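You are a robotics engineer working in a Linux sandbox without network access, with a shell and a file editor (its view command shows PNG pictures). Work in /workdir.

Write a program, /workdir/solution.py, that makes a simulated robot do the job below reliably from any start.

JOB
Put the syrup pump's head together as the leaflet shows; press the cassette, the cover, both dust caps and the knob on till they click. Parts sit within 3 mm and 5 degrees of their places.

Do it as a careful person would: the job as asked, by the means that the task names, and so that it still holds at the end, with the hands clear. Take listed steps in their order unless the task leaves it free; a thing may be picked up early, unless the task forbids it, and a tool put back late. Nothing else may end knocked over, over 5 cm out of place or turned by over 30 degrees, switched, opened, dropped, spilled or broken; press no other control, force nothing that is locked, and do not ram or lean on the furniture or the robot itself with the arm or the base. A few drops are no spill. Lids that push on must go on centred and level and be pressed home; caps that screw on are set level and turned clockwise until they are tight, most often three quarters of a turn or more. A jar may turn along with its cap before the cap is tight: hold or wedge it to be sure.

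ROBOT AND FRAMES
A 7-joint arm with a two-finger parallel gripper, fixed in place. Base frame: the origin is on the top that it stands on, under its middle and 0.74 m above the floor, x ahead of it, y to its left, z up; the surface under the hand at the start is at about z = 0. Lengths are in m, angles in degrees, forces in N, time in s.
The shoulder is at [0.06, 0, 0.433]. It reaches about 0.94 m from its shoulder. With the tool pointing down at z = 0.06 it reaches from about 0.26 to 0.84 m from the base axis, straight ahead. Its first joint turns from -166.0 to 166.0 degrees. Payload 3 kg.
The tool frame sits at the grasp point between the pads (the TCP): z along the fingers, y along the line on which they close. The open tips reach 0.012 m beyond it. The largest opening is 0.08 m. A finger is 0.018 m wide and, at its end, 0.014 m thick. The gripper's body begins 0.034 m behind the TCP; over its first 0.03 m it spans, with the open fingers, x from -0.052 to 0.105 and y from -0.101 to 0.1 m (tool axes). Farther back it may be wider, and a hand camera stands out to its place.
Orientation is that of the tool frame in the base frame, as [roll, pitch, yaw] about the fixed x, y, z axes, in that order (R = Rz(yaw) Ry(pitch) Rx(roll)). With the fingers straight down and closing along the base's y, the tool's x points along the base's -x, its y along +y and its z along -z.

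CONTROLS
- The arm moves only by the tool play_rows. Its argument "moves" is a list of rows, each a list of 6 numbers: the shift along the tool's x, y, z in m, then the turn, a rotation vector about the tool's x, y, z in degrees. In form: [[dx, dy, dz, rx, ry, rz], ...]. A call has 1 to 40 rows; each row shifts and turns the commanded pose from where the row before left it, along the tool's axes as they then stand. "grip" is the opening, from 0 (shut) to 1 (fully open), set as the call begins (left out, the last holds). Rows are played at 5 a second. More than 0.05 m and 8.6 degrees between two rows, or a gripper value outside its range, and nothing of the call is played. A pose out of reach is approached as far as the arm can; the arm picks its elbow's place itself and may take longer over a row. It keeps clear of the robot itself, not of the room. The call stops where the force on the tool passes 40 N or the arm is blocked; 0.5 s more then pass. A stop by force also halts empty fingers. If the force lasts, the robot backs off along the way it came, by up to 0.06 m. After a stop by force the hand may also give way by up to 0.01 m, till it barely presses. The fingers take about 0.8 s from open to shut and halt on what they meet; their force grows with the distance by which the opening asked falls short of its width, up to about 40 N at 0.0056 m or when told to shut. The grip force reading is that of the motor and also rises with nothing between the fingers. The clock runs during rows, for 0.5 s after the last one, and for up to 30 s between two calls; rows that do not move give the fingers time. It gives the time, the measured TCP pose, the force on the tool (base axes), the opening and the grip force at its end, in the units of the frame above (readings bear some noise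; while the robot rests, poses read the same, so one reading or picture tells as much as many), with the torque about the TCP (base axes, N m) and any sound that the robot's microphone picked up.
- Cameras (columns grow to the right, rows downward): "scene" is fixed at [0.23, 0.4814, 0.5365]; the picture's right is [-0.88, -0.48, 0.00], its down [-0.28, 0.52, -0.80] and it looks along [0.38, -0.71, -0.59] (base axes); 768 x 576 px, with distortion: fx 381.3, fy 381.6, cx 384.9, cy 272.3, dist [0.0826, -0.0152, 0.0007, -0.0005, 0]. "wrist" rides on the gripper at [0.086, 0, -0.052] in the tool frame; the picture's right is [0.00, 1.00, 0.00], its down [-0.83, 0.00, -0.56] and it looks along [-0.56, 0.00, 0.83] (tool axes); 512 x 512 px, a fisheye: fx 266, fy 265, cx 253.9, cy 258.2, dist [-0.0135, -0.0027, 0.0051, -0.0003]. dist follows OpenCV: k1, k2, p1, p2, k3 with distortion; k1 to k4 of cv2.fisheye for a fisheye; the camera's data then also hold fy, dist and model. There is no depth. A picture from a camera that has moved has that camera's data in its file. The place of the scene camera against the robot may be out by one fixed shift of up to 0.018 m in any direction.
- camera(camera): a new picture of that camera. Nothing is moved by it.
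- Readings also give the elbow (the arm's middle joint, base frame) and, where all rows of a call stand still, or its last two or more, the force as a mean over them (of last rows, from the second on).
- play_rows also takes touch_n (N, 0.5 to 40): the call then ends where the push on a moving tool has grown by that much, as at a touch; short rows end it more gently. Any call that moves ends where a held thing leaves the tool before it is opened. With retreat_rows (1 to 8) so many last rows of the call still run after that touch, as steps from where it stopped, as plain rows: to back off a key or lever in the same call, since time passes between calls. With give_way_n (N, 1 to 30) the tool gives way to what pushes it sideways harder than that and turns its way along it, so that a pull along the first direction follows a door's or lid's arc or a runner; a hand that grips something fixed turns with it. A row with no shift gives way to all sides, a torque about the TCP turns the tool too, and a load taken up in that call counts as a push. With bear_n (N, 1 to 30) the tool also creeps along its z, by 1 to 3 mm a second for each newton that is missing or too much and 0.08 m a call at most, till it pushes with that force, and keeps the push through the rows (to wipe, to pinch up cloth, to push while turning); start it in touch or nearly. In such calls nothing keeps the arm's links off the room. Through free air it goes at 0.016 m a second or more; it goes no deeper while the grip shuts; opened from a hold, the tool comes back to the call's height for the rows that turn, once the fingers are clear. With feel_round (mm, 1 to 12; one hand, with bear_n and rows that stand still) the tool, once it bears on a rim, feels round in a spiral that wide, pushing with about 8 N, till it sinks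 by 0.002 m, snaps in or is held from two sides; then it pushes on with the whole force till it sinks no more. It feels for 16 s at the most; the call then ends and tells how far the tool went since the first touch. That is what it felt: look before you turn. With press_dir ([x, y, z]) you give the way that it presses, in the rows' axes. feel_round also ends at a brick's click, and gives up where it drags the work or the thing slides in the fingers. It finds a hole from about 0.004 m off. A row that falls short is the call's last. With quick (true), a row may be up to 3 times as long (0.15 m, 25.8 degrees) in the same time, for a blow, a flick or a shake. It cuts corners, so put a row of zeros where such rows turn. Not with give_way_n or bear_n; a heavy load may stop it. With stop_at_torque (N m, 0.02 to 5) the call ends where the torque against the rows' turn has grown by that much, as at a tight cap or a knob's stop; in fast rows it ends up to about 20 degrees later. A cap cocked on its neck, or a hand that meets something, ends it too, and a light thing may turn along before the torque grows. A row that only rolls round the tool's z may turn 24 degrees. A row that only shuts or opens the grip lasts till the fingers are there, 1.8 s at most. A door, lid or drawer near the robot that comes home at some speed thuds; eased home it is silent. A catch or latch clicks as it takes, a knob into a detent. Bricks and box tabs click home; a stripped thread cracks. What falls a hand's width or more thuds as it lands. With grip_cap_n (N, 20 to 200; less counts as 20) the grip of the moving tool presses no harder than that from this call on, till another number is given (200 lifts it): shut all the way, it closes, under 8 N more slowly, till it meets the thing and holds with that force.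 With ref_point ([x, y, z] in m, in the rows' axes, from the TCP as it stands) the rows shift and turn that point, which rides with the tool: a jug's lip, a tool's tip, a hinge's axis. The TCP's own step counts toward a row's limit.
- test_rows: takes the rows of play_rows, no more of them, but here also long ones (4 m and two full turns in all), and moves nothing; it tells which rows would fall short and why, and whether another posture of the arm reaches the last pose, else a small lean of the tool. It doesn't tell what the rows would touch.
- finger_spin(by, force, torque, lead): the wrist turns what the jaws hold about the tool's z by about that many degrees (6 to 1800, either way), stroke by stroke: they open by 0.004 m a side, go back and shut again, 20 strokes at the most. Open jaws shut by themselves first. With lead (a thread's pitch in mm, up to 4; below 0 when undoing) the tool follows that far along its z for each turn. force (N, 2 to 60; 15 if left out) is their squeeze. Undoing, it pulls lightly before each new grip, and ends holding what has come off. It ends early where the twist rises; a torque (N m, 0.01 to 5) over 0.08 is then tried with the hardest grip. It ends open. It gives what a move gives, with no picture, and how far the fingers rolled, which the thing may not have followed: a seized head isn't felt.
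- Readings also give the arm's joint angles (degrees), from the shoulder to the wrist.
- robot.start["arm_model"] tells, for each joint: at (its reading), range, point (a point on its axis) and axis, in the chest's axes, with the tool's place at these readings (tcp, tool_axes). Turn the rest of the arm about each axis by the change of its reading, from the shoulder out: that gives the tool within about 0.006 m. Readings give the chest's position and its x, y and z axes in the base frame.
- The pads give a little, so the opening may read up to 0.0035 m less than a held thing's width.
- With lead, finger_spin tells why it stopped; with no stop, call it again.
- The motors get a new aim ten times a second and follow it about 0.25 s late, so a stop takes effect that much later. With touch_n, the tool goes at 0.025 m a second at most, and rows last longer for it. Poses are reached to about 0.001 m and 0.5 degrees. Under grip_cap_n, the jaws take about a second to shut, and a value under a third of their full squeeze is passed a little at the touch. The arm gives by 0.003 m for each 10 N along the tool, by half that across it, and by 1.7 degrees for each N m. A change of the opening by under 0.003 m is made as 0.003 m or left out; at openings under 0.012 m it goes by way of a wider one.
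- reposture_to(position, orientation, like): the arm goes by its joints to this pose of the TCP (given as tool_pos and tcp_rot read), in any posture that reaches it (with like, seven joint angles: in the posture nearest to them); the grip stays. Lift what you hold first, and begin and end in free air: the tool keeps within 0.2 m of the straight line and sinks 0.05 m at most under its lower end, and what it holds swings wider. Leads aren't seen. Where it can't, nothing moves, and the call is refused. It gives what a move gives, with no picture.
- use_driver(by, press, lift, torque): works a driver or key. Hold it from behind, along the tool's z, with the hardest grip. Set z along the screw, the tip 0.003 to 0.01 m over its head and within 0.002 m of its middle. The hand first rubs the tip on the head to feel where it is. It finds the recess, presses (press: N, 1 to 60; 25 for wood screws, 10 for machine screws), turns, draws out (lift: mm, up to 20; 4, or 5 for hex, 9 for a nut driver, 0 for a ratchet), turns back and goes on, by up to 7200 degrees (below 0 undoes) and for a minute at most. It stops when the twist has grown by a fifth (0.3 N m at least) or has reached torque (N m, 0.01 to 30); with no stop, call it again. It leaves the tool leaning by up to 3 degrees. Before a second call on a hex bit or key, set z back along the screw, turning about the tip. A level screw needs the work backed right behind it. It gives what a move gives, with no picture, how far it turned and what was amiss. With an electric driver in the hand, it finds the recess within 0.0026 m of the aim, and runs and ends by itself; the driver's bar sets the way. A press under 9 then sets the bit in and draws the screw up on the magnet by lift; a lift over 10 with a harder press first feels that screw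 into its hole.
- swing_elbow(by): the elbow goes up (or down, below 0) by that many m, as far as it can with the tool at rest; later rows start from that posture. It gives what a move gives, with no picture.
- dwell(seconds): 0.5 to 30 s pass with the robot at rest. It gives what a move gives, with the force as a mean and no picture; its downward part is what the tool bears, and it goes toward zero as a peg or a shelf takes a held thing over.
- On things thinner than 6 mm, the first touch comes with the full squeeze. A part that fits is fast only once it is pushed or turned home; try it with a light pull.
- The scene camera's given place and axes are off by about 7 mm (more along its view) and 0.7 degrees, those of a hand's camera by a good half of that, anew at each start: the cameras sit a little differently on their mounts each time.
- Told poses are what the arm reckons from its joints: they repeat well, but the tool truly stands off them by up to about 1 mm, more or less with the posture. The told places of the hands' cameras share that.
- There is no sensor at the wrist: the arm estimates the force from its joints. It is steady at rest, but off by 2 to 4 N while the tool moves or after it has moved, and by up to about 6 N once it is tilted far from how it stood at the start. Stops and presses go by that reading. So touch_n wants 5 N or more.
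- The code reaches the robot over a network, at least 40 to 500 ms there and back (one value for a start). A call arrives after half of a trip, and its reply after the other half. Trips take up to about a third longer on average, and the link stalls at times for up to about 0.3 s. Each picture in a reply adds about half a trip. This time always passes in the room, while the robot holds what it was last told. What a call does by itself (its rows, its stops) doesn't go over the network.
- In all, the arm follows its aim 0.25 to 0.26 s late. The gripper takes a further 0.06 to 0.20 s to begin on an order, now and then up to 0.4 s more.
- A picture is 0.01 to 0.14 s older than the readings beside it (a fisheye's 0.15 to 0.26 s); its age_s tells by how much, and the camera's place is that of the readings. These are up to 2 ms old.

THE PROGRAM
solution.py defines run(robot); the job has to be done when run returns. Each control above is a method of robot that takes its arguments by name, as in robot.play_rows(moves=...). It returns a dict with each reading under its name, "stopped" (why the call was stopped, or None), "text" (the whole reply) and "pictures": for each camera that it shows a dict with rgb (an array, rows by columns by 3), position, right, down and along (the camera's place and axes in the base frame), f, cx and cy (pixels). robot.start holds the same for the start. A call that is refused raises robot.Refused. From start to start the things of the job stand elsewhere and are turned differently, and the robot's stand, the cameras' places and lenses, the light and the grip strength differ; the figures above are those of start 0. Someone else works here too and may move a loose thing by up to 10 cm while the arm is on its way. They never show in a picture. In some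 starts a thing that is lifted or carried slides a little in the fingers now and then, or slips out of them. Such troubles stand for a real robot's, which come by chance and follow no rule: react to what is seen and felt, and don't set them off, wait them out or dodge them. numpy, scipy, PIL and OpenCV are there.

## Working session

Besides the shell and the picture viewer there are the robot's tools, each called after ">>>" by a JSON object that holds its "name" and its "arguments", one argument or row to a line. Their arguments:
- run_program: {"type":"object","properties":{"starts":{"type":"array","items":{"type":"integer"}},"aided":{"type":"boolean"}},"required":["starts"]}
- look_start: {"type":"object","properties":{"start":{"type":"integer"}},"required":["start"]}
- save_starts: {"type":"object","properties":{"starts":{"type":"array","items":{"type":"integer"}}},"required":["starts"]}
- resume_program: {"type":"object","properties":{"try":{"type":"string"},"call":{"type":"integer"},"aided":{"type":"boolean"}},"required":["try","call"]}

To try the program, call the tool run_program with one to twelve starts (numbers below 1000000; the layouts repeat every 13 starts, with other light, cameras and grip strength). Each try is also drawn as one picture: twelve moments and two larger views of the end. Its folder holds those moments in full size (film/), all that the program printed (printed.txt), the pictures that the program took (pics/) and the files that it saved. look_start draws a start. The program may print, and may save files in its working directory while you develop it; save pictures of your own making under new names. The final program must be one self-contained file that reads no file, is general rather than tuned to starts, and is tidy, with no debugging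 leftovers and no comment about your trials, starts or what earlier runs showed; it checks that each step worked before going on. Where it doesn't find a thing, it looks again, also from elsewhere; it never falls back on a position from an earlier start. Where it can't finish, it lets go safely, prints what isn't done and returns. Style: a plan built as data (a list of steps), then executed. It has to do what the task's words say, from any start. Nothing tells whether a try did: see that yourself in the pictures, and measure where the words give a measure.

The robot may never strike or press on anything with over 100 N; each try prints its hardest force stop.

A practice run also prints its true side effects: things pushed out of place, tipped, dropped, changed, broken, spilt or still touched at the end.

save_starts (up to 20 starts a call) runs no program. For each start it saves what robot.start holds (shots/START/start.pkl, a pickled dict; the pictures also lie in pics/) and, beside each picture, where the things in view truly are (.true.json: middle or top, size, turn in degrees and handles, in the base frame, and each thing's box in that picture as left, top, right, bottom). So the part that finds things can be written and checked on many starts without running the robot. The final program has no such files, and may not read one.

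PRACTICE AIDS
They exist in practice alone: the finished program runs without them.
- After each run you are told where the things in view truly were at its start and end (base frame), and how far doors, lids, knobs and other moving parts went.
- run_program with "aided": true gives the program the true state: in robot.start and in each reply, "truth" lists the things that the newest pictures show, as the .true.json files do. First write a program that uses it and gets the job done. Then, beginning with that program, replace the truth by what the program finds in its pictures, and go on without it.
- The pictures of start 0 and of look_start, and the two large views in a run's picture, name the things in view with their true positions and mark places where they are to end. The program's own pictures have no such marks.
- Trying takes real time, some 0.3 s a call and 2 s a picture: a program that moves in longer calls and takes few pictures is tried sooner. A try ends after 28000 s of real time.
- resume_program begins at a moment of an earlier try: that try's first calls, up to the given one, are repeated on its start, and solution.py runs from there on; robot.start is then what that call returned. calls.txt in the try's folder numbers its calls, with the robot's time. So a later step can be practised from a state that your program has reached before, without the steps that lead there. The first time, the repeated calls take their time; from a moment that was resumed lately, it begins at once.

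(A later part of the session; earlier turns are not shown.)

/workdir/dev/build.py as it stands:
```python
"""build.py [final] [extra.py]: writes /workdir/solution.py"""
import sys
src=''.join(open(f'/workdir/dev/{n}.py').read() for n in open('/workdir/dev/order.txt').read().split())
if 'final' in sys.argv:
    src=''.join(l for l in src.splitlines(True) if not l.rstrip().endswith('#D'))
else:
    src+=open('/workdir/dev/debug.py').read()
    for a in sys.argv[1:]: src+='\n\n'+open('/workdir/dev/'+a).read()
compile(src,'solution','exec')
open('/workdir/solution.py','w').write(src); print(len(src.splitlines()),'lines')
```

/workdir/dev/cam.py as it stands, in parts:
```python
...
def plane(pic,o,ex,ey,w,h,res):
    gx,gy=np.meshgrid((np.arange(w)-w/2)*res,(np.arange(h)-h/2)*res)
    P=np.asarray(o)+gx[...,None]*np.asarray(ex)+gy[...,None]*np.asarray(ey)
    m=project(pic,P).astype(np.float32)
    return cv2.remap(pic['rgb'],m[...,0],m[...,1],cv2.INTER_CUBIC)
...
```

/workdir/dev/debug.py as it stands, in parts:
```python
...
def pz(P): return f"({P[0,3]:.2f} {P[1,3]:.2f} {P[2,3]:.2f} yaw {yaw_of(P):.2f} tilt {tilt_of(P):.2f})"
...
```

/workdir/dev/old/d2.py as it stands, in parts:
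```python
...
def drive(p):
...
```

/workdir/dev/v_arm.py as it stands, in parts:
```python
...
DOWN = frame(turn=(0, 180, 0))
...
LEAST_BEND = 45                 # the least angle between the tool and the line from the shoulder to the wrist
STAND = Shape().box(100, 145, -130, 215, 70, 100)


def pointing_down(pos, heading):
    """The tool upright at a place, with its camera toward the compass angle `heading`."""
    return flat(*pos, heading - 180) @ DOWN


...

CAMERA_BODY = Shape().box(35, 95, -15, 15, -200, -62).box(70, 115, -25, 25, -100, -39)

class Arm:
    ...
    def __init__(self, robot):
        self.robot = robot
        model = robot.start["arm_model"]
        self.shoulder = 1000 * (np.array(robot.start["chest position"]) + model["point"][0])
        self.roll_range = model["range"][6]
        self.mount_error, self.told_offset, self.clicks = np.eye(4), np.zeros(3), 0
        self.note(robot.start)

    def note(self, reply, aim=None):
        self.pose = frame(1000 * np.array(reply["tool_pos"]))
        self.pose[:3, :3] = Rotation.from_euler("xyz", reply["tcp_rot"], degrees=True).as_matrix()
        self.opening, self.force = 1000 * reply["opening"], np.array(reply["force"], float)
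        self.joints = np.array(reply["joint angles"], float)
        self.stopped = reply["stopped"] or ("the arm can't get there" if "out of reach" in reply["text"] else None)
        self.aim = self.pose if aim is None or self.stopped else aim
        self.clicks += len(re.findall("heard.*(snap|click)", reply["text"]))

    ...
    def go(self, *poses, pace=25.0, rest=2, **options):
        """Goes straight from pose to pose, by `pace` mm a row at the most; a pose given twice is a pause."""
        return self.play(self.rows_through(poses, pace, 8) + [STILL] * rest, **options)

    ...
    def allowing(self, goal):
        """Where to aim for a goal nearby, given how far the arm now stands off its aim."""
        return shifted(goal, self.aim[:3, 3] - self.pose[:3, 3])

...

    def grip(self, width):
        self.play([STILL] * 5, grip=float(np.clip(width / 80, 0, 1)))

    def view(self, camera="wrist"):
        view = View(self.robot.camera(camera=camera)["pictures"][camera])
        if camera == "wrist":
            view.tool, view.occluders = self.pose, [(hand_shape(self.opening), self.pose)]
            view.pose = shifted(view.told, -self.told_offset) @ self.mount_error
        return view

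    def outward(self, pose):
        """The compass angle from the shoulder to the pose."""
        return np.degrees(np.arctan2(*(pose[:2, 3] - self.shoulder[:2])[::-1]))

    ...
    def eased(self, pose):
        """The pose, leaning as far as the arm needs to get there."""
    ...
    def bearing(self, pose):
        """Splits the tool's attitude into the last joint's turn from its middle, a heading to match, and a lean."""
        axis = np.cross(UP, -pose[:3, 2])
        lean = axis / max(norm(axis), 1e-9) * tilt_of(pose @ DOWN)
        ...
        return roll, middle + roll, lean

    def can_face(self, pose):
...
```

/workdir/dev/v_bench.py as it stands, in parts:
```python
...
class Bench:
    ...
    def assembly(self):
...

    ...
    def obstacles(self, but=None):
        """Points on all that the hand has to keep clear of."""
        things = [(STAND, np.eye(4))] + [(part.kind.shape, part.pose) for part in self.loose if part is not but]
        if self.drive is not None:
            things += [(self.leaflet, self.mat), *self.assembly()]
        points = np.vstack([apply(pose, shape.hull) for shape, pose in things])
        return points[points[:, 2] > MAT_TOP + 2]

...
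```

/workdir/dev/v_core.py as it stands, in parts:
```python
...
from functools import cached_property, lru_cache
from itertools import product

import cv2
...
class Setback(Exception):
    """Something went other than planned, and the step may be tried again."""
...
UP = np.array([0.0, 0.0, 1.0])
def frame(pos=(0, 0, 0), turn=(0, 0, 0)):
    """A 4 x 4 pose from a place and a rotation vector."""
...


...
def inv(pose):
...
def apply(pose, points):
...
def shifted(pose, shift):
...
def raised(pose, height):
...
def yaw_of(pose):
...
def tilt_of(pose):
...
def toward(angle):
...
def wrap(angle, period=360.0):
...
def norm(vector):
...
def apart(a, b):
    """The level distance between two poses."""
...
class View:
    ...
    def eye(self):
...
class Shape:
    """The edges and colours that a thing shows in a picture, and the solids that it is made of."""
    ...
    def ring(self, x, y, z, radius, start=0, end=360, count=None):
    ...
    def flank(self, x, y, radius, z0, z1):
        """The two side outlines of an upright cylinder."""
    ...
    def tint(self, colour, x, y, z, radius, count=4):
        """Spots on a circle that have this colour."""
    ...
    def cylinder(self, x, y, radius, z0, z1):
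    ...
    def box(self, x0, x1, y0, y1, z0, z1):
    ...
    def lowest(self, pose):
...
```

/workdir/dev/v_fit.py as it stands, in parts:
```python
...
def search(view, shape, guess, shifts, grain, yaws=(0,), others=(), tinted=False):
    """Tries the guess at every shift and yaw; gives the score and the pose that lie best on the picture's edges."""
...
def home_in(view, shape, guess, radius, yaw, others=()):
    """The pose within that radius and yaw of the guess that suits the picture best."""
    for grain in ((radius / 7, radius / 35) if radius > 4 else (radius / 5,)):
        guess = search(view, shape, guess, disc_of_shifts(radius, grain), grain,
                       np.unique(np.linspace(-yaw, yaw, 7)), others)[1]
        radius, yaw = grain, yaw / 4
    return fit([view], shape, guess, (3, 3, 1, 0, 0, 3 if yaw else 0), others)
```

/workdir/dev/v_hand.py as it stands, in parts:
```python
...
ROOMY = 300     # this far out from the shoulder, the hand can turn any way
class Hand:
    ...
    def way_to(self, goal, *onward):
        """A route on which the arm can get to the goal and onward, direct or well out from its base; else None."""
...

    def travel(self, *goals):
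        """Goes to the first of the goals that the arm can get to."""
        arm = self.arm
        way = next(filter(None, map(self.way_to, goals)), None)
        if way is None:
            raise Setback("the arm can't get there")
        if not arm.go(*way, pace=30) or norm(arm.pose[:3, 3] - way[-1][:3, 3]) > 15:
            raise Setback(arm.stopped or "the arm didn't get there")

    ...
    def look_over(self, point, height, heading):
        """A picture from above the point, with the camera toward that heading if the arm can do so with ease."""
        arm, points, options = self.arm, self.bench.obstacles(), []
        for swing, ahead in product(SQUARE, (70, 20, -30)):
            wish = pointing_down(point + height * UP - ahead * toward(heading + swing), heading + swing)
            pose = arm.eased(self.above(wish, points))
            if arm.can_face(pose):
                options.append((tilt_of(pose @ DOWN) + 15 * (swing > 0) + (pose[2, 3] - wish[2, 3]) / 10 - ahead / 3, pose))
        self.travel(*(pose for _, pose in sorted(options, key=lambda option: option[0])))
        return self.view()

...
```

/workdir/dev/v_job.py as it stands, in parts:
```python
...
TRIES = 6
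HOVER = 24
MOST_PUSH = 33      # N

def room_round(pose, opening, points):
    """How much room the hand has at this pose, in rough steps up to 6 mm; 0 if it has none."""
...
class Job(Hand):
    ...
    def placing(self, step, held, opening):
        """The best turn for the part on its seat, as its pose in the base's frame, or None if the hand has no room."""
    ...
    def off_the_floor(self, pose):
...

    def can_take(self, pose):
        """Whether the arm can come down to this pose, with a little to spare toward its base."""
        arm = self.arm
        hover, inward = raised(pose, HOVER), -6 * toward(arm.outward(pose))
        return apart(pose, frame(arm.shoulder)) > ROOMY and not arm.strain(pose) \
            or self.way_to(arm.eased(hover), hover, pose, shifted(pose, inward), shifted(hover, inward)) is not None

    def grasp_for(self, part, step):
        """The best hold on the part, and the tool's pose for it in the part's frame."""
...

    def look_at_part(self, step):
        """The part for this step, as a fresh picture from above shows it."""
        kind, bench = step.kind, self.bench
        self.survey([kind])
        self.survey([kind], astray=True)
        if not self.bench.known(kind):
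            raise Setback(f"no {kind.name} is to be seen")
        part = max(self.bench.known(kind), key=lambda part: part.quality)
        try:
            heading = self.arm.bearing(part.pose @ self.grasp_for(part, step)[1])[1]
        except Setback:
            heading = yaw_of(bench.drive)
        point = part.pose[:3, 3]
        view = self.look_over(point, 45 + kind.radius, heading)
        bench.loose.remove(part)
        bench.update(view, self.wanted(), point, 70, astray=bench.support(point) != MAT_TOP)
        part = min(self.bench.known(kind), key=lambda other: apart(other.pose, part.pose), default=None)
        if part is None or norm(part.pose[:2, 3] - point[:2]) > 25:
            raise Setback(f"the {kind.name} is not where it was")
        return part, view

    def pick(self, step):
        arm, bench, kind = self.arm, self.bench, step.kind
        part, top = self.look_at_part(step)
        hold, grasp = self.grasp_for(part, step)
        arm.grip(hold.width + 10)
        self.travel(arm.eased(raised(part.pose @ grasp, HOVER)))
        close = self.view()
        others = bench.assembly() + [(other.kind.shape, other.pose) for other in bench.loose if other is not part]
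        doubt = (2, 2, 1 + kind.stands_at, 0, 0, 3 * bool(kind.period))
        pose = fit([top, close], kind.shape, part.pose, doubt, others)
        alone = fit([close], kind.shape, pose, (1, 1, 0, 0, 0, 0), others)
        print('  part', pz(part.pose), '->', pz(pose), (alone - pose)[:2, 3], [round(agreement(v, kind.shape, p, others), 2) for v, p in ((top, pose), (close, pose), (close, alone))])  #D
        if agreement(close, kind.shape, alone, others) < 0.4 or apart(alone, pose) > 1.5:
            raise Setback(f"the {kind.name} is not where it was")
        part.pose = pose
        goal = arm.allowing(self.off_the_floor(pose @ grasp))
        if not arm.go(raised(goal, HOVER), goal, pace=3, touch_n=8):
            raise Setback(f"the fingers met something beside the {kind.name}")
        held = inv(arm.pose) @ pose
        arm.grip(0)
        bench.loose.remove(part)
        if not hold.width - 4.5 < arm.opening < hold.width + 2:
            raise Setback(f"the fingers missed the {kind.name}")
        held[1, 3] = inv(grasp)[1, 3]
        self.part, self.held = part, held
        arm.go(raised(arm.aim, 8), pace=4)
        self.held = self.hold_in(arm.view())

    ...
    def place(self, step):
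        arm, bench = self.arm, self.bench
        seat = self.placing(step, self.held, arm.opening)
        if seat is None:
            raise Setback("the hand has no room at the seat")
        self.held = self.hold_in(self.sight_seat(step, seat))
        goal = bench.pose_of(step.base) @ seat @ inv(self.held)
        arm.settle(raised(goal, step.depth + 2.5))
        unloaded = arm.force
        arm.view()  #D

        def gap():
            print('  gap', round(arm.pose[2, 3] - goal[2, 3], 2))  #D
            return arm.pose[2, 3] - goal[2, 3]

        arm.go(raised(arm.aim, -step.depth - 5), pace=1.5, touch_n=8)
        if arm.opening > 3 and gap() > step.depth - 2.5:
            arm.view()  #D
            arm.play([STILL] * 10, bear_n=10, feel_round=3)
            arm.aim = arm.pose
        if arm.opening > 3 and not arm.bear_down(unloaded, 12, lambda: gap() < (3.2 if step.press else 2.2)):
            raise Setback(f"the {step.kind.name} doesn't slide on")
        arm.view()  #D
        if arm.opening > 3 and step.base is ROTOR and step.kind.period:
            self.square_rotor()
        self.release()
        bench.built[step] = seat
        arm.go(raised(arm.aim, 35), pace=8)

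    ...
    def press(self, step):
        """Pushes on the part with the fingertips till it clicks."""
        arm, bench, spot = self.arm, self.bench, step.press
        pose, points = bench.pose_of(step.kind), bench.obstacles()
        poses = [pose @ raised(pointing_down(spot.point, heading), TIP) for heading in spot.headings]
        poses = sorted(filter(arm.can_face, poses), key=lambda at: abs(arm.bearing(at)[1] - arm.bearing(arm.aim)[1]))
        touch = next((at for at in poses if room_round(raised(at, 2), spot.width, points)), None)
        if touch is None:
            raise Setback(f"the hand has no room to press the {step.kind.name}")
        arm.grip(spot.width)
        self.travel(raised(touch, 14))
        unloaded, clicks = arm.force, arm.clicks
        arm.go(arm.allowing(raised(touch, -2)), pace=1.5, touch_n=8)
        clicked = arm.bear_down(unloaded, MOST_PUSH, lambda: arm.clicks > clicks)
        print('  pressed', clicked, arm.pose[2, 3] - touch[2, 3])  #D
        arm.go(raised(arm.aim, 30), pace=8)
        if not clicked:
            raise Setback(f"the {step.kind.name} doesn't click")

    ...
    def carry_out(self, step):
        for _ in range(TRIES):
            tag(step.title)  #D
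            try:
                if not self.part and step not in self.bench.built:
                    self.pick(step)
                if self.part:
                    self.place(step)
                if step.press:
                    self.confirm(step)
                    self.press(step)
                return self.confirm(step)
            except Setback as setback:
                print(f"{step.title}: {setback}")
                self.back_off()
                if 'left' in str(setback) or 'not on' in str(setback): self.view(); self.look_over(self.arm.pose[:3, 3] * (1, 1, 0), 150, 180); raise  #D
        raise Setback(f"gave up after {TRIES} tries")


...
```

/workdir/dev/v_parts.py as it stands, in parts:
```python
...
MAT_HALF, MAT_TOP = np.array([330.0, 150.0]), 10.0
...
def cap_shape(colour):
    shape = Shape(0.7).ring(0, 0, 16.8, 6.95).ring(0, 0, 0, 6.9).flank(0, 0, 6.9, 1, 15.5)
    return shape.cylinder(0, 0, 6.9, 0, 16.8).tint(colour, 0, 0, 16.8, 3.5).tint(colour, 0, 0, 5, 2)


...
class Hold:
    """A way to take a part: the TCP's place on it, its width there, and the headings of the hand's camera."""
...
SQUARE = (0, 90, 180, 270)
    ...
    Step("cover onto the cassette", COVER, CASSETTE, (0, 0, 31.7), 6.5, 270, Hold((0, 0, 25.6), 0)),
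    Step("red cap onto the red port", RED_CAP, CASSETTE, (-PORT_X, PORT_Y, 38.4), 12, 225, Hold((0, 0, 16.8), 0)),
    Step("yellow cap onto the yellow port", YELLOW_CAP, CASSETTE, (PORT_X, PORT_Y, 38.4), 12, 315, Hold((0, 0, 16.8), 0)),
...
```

```bash
cd /workdir/dev; python3 - <<'E'
def sub(f,a,b,n=1):
    s=open(f).read(); assert s.count(a)>=1,(f,a); open(f,'w').write(s.replace(a,b,n))
sub('v_parts.py','''    shape = Shape(0.7).ring(0, 0, 16.8, 6.95).ring(0, 0, 0, 6.9).flank(0, 0, 6.9, 1, 15.5)
    return shape.cylinder(0, 0, 6.9, 0, 16.8).tint(colour, 0, 0, 16.8, 3.5)''','''    shape = Shape(0.7).ring(0, 0, 16, 7.2).ring(0, 0, 0, 7.2).flank(0, 0, 7.2, 1, 15)
    return shape.cylinder(0, 0, 7.2, 0, 16).tint(colour, 0, 0, 16, 3.5)''')
sub('v_parts.py','Hold((0, 0, 16.8), 0)','Hold((0, 0, 17.2), 0)',2)
sub('v_fit.py','(3, 3, 1, 0, 0, 3 if yaw else 0)','(3, 3, 0.3, 0, 0, 3 if yaw else 0)')
sub('v_arm.py','STAND = Shape().box(100, 145, -130, 215, 70, 100)\n','')
sub('v_arm.py','CAMERA_BODY = Shape().box(35, 95, -15, 15, -200, -62).box(70, 115, -25, 25, -100, -39)','CAMERA_BODY = Shape().box(35, 70, -10, 10, -200, -62).box(68, 98, -17, 17, -100, -36).box(98, 109, -17, 17, -100, -47)')
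sub('v_arm.py','''    def grip(self''','''    def untwist(self):
        """Brings the elbow and the wrist back into the arm's own plane."""
        pose = self.pose
        if np.abs(self.joints[[2, 4]]).max() > 15:
            like = [self.outward(pose), 0, 0, 145, 0, 35, np.mean(self.roll_range) - self.bearing(pose)[0]]
            angles = Rotation.from_matrix(pose[:3, :3]).as_euler("xyz", degrees=True)
            self.note(self.robot.reposture_to(position=(pose[:3, 3] / 1000).tolist(), orientation=angles.tolist(),
                                              like=[float(angle) for angle in like]))

    def grip(self''')
sub('v_bench.py','things = [(STAND, np.eye(4))] + [(part','things = [(part')
sub('v_bench.py','''        if self.drive is not None:
            things += [(self.leaflet, self.mat), *self.assembly()]
''','''        if self.drive is None:
            return np.zeros((0, 3))
        things += [(self.leaflet, self.mat), *self.assembly()]
''')
s=open('v_hand.py').read()
a=s.index('    def travel(self'); b=s.index('    def view(self')
s=s[:a]+'''    def follow(self, way):
        if way is None:
            raise Setback("the arm can't get there")
        if not self.arm.go(*way, pace=30) or norm(self.arm.pose[:3, 3] - way[-1][:3, 3]) > 15:
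            raise Setback(self.arm.stopped or "the arm didn't get there")

    def travel(self, *goals):
        """Goes to the first of the goals that the arm can get to."""
        self.follow(next(filter(None, map(self.way_to, goals)), None))

    def regroup(self, heading):
        """Takes up the arm's plainest posture, high above the drive."""
        self.travel(pointing_down(apply(self.bench.drive, (0, -50, 170)), heading))
        self.arm.untwist()

'''+s[b:]
s=s.replace('for swing, ahead in product(SQUARE, (70, 20, -30)):','for swing, ahead, lift in product(SQUARE, (70, 20, -30), (0, 50)):')
s=s.replace('point + height * UP - ahead','point + (height + lift) * UP - ahead')
s=s.replace('''                options.append((tilt_of(pose @ DOWN) + 15 * (swing > 0) + (pose[2, 3] - wish[2, 3]) / 10 - ahead / 3, pose))
''','''                cost = tilt_of(pose @ DOWN) + 15 * (swing > 0) + (pose[2, 3] - point[2] - height) / 10 - ahead / 3
                options.append((cost, pose))
''')
open('v_hand.py','w').write(s)

s=open('v_job.py').read()
a=s.index('    def can_take(self'); b=s.index('    def look_at_part')
s=s[:a]+'''    def grasps(self, part, step):
        """Yields the holds that the hand has room for, each with the tool's pose in the part's frame, the best first."""
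        arm, bench, queue = self.arm, self.bench, []
        for hold in part.kind.holds:
            for heading, lean in product(hold.headings, range(-30, 31, 5)):
                grasp = pointing_down(hold.point, heading) @ frame(turn=(0, lean, 0))
                pose = part.pose @ grasp
                strain = max(abs(arm.strain(at)) for at in (pose, pose @ HOVER))
                swing = abs(wrap(arm.bearing(pose)[1] - yaw_of(bench.drive) - step.facing))
                if arm.can_face(pose):
                    heappush(queue, (hold.cost + abs(lean) / 4 + strain / 2 + swing / 200, len(queue), False, hold, grasp))
        points, own = bench.obstacles(but=part), apply(part.pose, part.kind.shape.hull)
        while queue:
            cost, rank, measured, hold, grasp = heappop(queue)
            pose, opening = self.off_the_floor(part.pose @ grasp), hold.width + 10
            if not measured:
                room = min(room_round(at, opening, points) for at in (pose, pose @ HOVER))
                if room and room_round(pose, opening, own) and CAMERA_BODY.lowest(pose) > MAT_TOP + 4:
                    heappush(queue, (cost + 6 - room, rank, True, hold, grasp))
            elif self.placing(step, inv(grasp), hold.width) is not None:
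                yield hold, grasp

    def approach(self, part, step):
        """Brings the open fingers over the part for the best grasp that the arm can make, with a little to spare."""
        arm = self.arm
        for rank, (hold, grasp) in enumerate(islice(self.grasps(part, step), 20)):
            pose = part.pose @ grasp
            arm.grip(hold.width + 10)
            if not rank and apart(pose, frame(arm.shoulder)) < ROOMY:
                self.regroup(arm.bearing(pose)[1])
            inward = shifted(pose, -4 * toward(arm.outward(pose)))
            way = self.way_to(pose @ HOVER, pose, inward, inward @ HOVER)
            print('  grasp', pz(grasp @ DOWN), way is not None)  #D
            if way:
                self.follow(way)
                return hold, grasp
        raise Setback(f"the hand has no room round the {part.kind.name}")

'''+s[b:]
s=s.replace('''        try:
            heading = self.arm.bearing(part.pose @ self.grasp_for(part, step)[1])[1]
        except Setback:
            heading = yaw_of(bench.drive)
''','''        heading = next((self.arm.bearing(part.pose @ grasp)[1] for _, grasp in self.grasps(part, step)), 0)
''')
s=s.replace('''        hold, grasp = self.grasp_for(part, step)
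        arm.grip(hold.width + 10)
        self.travel(arm.eased(raised(part.pose @ grasp, HOVER)))
''','''        hold, grasp = self.approach(part, step)
''')
s=s.replace('HOVER = 24\n','HOVER = frame((0, 0, -24))\n').replace('arm.go(raised(goal, HOVER), goal, pace=3, touch_n=8)','arm.go(goal @ HOVER, goal, pace=3, touch_n=8)')
s=s.replace('''        arm.go(raised(arm.aim, 8), pace=4)
''','''        arm.go(raised(arm.aim, 4), raised(arm.aim, 4) @ frame((0, 0, -6)), pace=4)
''')
s=s.replace('''        unloaded, clicks = arm.force, arm.clicks
''','''        unloaded = arm.force
''').replace('lambda: arm.clicks > clicks','lambda: arm.clicked')
s=s.replace('''        unloaded = arm.force
        arm.view()  #D
''','''        unloaded, arm.clicked = arm.force, False
        arm.view()  #D
''').replace('''                if step.press:
''','''                if step.press and not self.arm.clicked:
''').replace('MOST_PUSH = 33','MOST_PUSH = 30')
open('v_job.py','w').write(s)
sub('v_arm.py','self.told_offset, self.clicks = np.eye(4), np.zeros(3), 0','self.told_offset, self.clicked = np.eye(4), np.zeros(3), False')
sub('v_arm.py','''self.clicks += len(re.findall("heard.*(snap|click)", reply["text"]))''','''self.clicked |= bool(re.search("heard.*(snap|click)", reply["text"]))''')
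sub('v_core.py','from itertools import product\n','from heapq import heappop, heappush\nfrom itertools import islice, product\n')
E
python3 build.py; sed -n '/== red cap/,/== yellow/p' ../runs/013_start2/printed.txt | cut -c1-200 | sed -n 60,76p
```

```text
1370 lines
== red cap onto the red port
   . t683.4 p[317.8 -51.4  71.5] e[-0.7 -1.6  6.4] r[ 0.  -0.1  0.4] F[ 0.  -1.1 -0.2] o31.0 J[-121, 80, 56, 163, -120, 71, 119]
   . t684.7 p[317.7 -51.2  70.1] e[-0.8 -1.4  5.6] r[ 0.  -0.1  0.5] F[ 0.1 -0.4  0.3] o31.0 J[-120, 80, 56, 163, -121, 71, 119]
   view 98
   . t687.5 p[317.7 -51.2  70. ] e[-0.8 -1.4  5.5] r[ 0.  -0.1  0.5] F[ 0.1 -0.4  0.2] o24.1 J[-120, 80, 56, 163, -121, 71, 119]
   . t696.5 p[298.   18.1  57.9] e[-1.6 -1.3  5.7] r[0.1 0.  0.4] F[-0.5 -1.9 -1. ] o24.1 J[-77, 50, 46, 160, -109, 40, -107]
   view 99
  part (299.57 19.41 12.22 yaw -179.28 tilt 0.00) -> (299.65 18.47 9.51 yaw -179.28 tilt 0.00) [ 0.01 -0.02] [0.52, 0.96, 0.95]
   . t700.0 p[300.   18.3  25.2] e[-1.2 -1.5  5.4] r[0.1 0.  0.4] F[-1.  -0.6  0.3] o24.1 J[-73, 56, 41, 155, -115, 41, -105]
   . t702.0 p[300.   18.3  25.2] e[-1.2 -1.5  5.4] r[0.1 0.  0.4] F[-1.  -0.6  0.3] o13.5 J[-73, 56, 41, 155, -115, 41, -105]
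   . t703.4 p[299.7  18.4  33.1] e[-1.5 -1.4  5.3] r[0.1 0.  0.4] F[-0.1 -1.3 -2.1] o13.5 J[-74, 55, 42, 156, -114, 41, -106]
   view 100 [red dust cap in tool [-0.2  0.4  6.1] tilt 0]
  held [ 1.02  0.   15.66] -> [ 1.02  0.3  14.95] [-0.  0. -0.] 0.7
   . t712.7 p[ 456.9 -155.2  172.4] e[ 0.1 -0.7  5.9] r[-0.   0.1  0.6] F[ 0.9 -0.8 -1.8] o13.5 J[-86, 26, 56, 147, -51, 28, 118]
   . t714.6 p[ 465.2 -164.3  175.7] e[ 0.2 -0.6  5.6] r[0.1 0.2 0.3] F[ 1.  -0.6 -0.8] o13.5 J[-66, 18, 38, 147, -30, 22, 118]
   view 101 [red dust cap in tool [ 0.2 -0.3  6.7] tilt 5]
  base (499.06 -127.32 72.07 yaw -179.14 tilt 0.00) -> (499.32 -126.88 71.65 yaw -179.24 tilt 0.00) 0.9
```

```bash
cd /workdir/dev; sed -n '/== red cap/,/== yellow/p' ../runs/013_start2/printed.txt | cut -c1-200 | sed -n 1,60p | grep "^   \."
```

```text
   . t547.1 p[319.  -51.2  60.6] e[-0.7 -0.7 -0.9] r[-0.2 -0.1  0.2] F[2.4 0.4 0.1] o0.0 J[-19, 33, 11, 168, 16, -22, 49]
   . t549.9 p[318.9 -51.2  60.6] e[-0.8 -0.7 -0.9] r[-0.2 -0.1  0.2] F[2.5 0.4 0.1] o24.1 J[-19, 33, 11, 168, 16, -22, 49]
   . t558.8 p[298.7  16.8  50.7] e[-1.  -0.7 -1.7] r[-0.   0.1  0.3] F[-0.3 -1.7  0.6] o24.1 J[35, 44, -37, 162, -62, -27, -133]
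   . t560.1 p[298.7  16.8  50.7] e[-1.  -0.7 -1.5] r[-0.   0.1  0.2] F[-0.3 -1.7  0.6] o24.1 J[35, 44, -37, 162, -62, -27, -133]
   . t562.3 p[298.7  16.8  50.6] e[-1.  -0.7 -1.6] r[-0.   0.1  0.2] F[-0.4 -1.7  0.6] o31.0 J[35, 44, -37, 162, -62, -27, -133]
   . t564.2 p[297.6  15.9  78.3] e[-1.1 -0.9 -2.3] r[-0.  0. -0.] F[ 0.7 -1.5 -0.5] o31.0 J[32, 34, -39, 164, -71, -20, -130]
   . t573.3 p[318.  -50.4  63.8] e[-0.6 -0.5 -0.8] r[0.1 0.  0.3] F[ 0.5 -0.5 -1.1] o31.0 J[-22, 32, 14, 169, 21, -22, 45]
   . t574.6 p[318.  -50.4  63.9] e[-0.6 -0.5 -0.3] r[0.1 0.  0.4] F[ 0.5 -0.4 -1.1] o31.0 J[-22, 32, 14, 169, 21, -22, 45]
   . t577.2 p[318.  -50.3  63.8] e[-0.6 -0.4 -0.4] r[0.1 0.  0.4] F[ 0.4 -0.5 -1. ] o24.1 J[-22, 32, 14, 169, 21, -22, 45]
   . t586.1 p[299.2  16.   52.9] e[-0.3 -1.2  1.2] r[-0.  -0.   0.2] F[ 0.3 -0.5 -1.3] o24.1 J[35, 43, -38, 162, -62, -27, -133]
   . t587.2 p[299.2  16.1  52.9] e[-0.3 -1.1  1.2] r[-0.  -0.   0.2] F[ 0.2 -0.6 -1.4] o24.1 J[35, 43, -38, 162, -62, -27, -133]
   . t589.8 p[299.   16.4  52.8] e[-0.5 -0.8  1.1] r[-0.  -0.   0.1] F[-0.1 -0.9 -1.9] o31.0 J[35, 43, -38, 162, -62, -27, -133]
   . t591.7 p[297.5  15.5  83.2] e[-1.5 -0.9  0.4] r[ 0.1  0.  -0. ] F[ 0.8 -1.5  0.4] o31.0 J[31, 33, -38, 164, -72, -19, -129]
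   . t600.8 p[318.  -51.2  65.9] e[-0.5 -1.   1.7] r[0.1 0.1 0.2] F[ 1.3 -0.6 -0.6] o31.0 J[-21, 32, 14, 169, 21, -21, 45]
   . t602.1 p[318.  -51.2  64.7] e[-0.5 -1.   1. ] r[0.1 0.1 0.3] F[ 1.4 -1.5  0.1] o31.0 J[-21, 32, 14, 169, 20, -21, 45]
   . t604.7 p[318.  -51.2  64.7] e[-0.5 -1.   1. ] r[0.1 0.1 0.3] F[ 1.4 -1.5  0.2] o24.1 J[-21, 32, 14, 169, 20, -21, 45]
   . t613.7 p[298.3  16.6  54.5] e[-1.1 -0.6  2. ] r[-0.1  0.1  0.4] F[ 2.2 -1.  -0.4] o24.1 J[35, 43, -38, 162, -63, -27, -133]
   . t615.0 p[298.3  16.7  54.5] e[-1.1 -0.5  2.4] r[-0.   0.1  0.4] F[ 2.1 -1.  -0.5] o24.1 J[35, 43, -38, 162, -63, -26, -133]
   . t617.2 p[298.3  16.7  54.5] e[-1.1 -0.5  2.4] r[-0.   0.1  0.3] F[ 2.2 -1.  -0.5] o31.0 J[35, 43, -38, 162, -63, -26, -133]
   . t619.2 p[297.4  15.8  85.9] e[-0.9 -0.9  1.4] r[-0.  0.  0.] F[ 1.7 -0.7 -1.1] o31.0 J[30, 31, -38, 164, -74, -18, -128]
   . t628.5 p[317.8 -50.8  67.7] e[-0.6 -0.7  3. ] r[0.2 0.1 0.5] F[-0.3 -0.8 -2.5] o31.0 J[-21, 31, 14, 169, 20, -21, 46]
   . t629.8 p[317.8 -50.8  67.7] e[-0.6 -0.7  3.6] r[0.2 0.1 0.6] F[-0.2 -0.8 -2.5] o31.0 J[-21, 31, 14, 169, 20, -21, 46]
   . t632.4 p[317.8 -50.8  67.7] e[-0.6 -0.7  3.6] r[0.2 0.1 0.6] F[-0.3 -0.8 -2.5] o24.1 J[-21, 31, 14, 169, 20, -21, 46]
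   . t641.3 p[298.1  16.4  56.6] e[-1.3 -1.   4.5] r[-0.   0.   0.6] F[-0.1 -1.5 -0.9] o24.1 J[35, 42, -38, 162, -63, -26, -133]
   . t642.4 p[298.1  16.4  56.6] e[-1.3 -1.   4.5] r[-0.   0.   0.5] F[-0.2 -1.4 -1. ] o24.1 J[35, 42, -38, 162, -63, -26, -133]
   . t644.6 p[298.1  16.4  56.6] e[-1.3 -1.   4.5] r[-0.   0.   0.5] F[-0.1 -1.5 -0.9] o31.0 J[35, 42, -38, 162, -63, -26, -133]
   . t646.7 p[297.   15.9  90.4] e[-1.1 -0.5  3.8] r[ 0.  -0.1  0.5] F[-0.1 -1.7 -1.6] o31.0 J[30, 30, -38, 165, -75, -17, -128]
   . t655.9 p[317.2 -51.1  69.3] e[-1.2 -1.1  4.6] r[-0.   0.1  0.4] F[-0.8 -1.   0.2] o31.0 J[-20, 31, 13, 170, 19, -21, 47]
   . t657.1 p[317.3 -51.   68.2] e[-1.1 -1.   4.1] r[-0.   0.1  0.5] F[-0.4 -1.3  0.5] o31.0 J[-20, 31, 13, 169, 19, -21, 47]
   . t659.8 p[317.3 -51.   68.1] e[-1.1 -1.   4. ] r[-0.   0.1  0.5] F[-0.4 -1.2  0.6] o24.1 J[-20, 31, 13, 169, 19, -21, 47]
   . t668.8 p[298.2  16.8  57.7] e[-1.3 -0.7  5.2] r[0.  0.  0.5] F[-0.8 -3.1 -1.1] o24.1 J[36, 42, -39, 162, -64, -27, -132]
   . t669.9 p[298.2  16.8  57.7] e[-1.3 -0.7  5.2] r[0.  0.  0.5] F[-0.7 -3.1 -1.1] o24.1 J[36, 42, -39, 162, -64, -27, -132]
   . t672.1 p[298.1  16.8  57.7] e[-1.4 -0.7  5.2] r[0.  0.  0.5] F[-0.7 -3.  -1.1] o31.0 J[36, 42, -39, 162, -64, -27, -132]
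   . t674.2 p[296.4  15.6  92.4] e[-1.7 -1.2  4.7] r[ 0.2 -0.   0.3] F[ 0.6  1.2 -0.6] o31.0 J[24, 29, -34, 160, -93, -14, -112]
```

```bash
cd /workdir/dev; python3 - <<'E'
def sub(f,a,b,n=1):
    s=open(f).read(); assert s.count(a)>=1,(f,a); open(f,'w').write(s.replace(a,b,n))
sub('v_hand.py','''            raise Setback(self.arm.stopped or "the arm didn't get there")
''','''            raise Setback(self.arm.stopped or "the arm didn't get there")
        self.arm.aim = self.arm.pose
''')
sub('v_job.py','''        point = part.pose[:3, 3]
''','''        point = part.pose[:3, 3]
        if self.arm.twist > 45:
            self.regroup(heading)
''')
sub('v_arm.py','if np.abs(self.joints[[2, 4]]).max() > 15:','if self.twist > 15:')
sub('v_arm.py','''        self.joints = np.array(reply["joint angles"], float)
''','''        self.joints = np.array(reply["joint angles"], float)  #D
        self.twist = np.abs(reply["joint angles"])[[2, 4]].max()
''')
sub('v_job.py',"goal = arm.allowing(self.off_the_floor(pose @ grasp))","goal = self.off_the_floor(pose @ grasp)")
E
python3 build.py
```

```text
1374 lines
```

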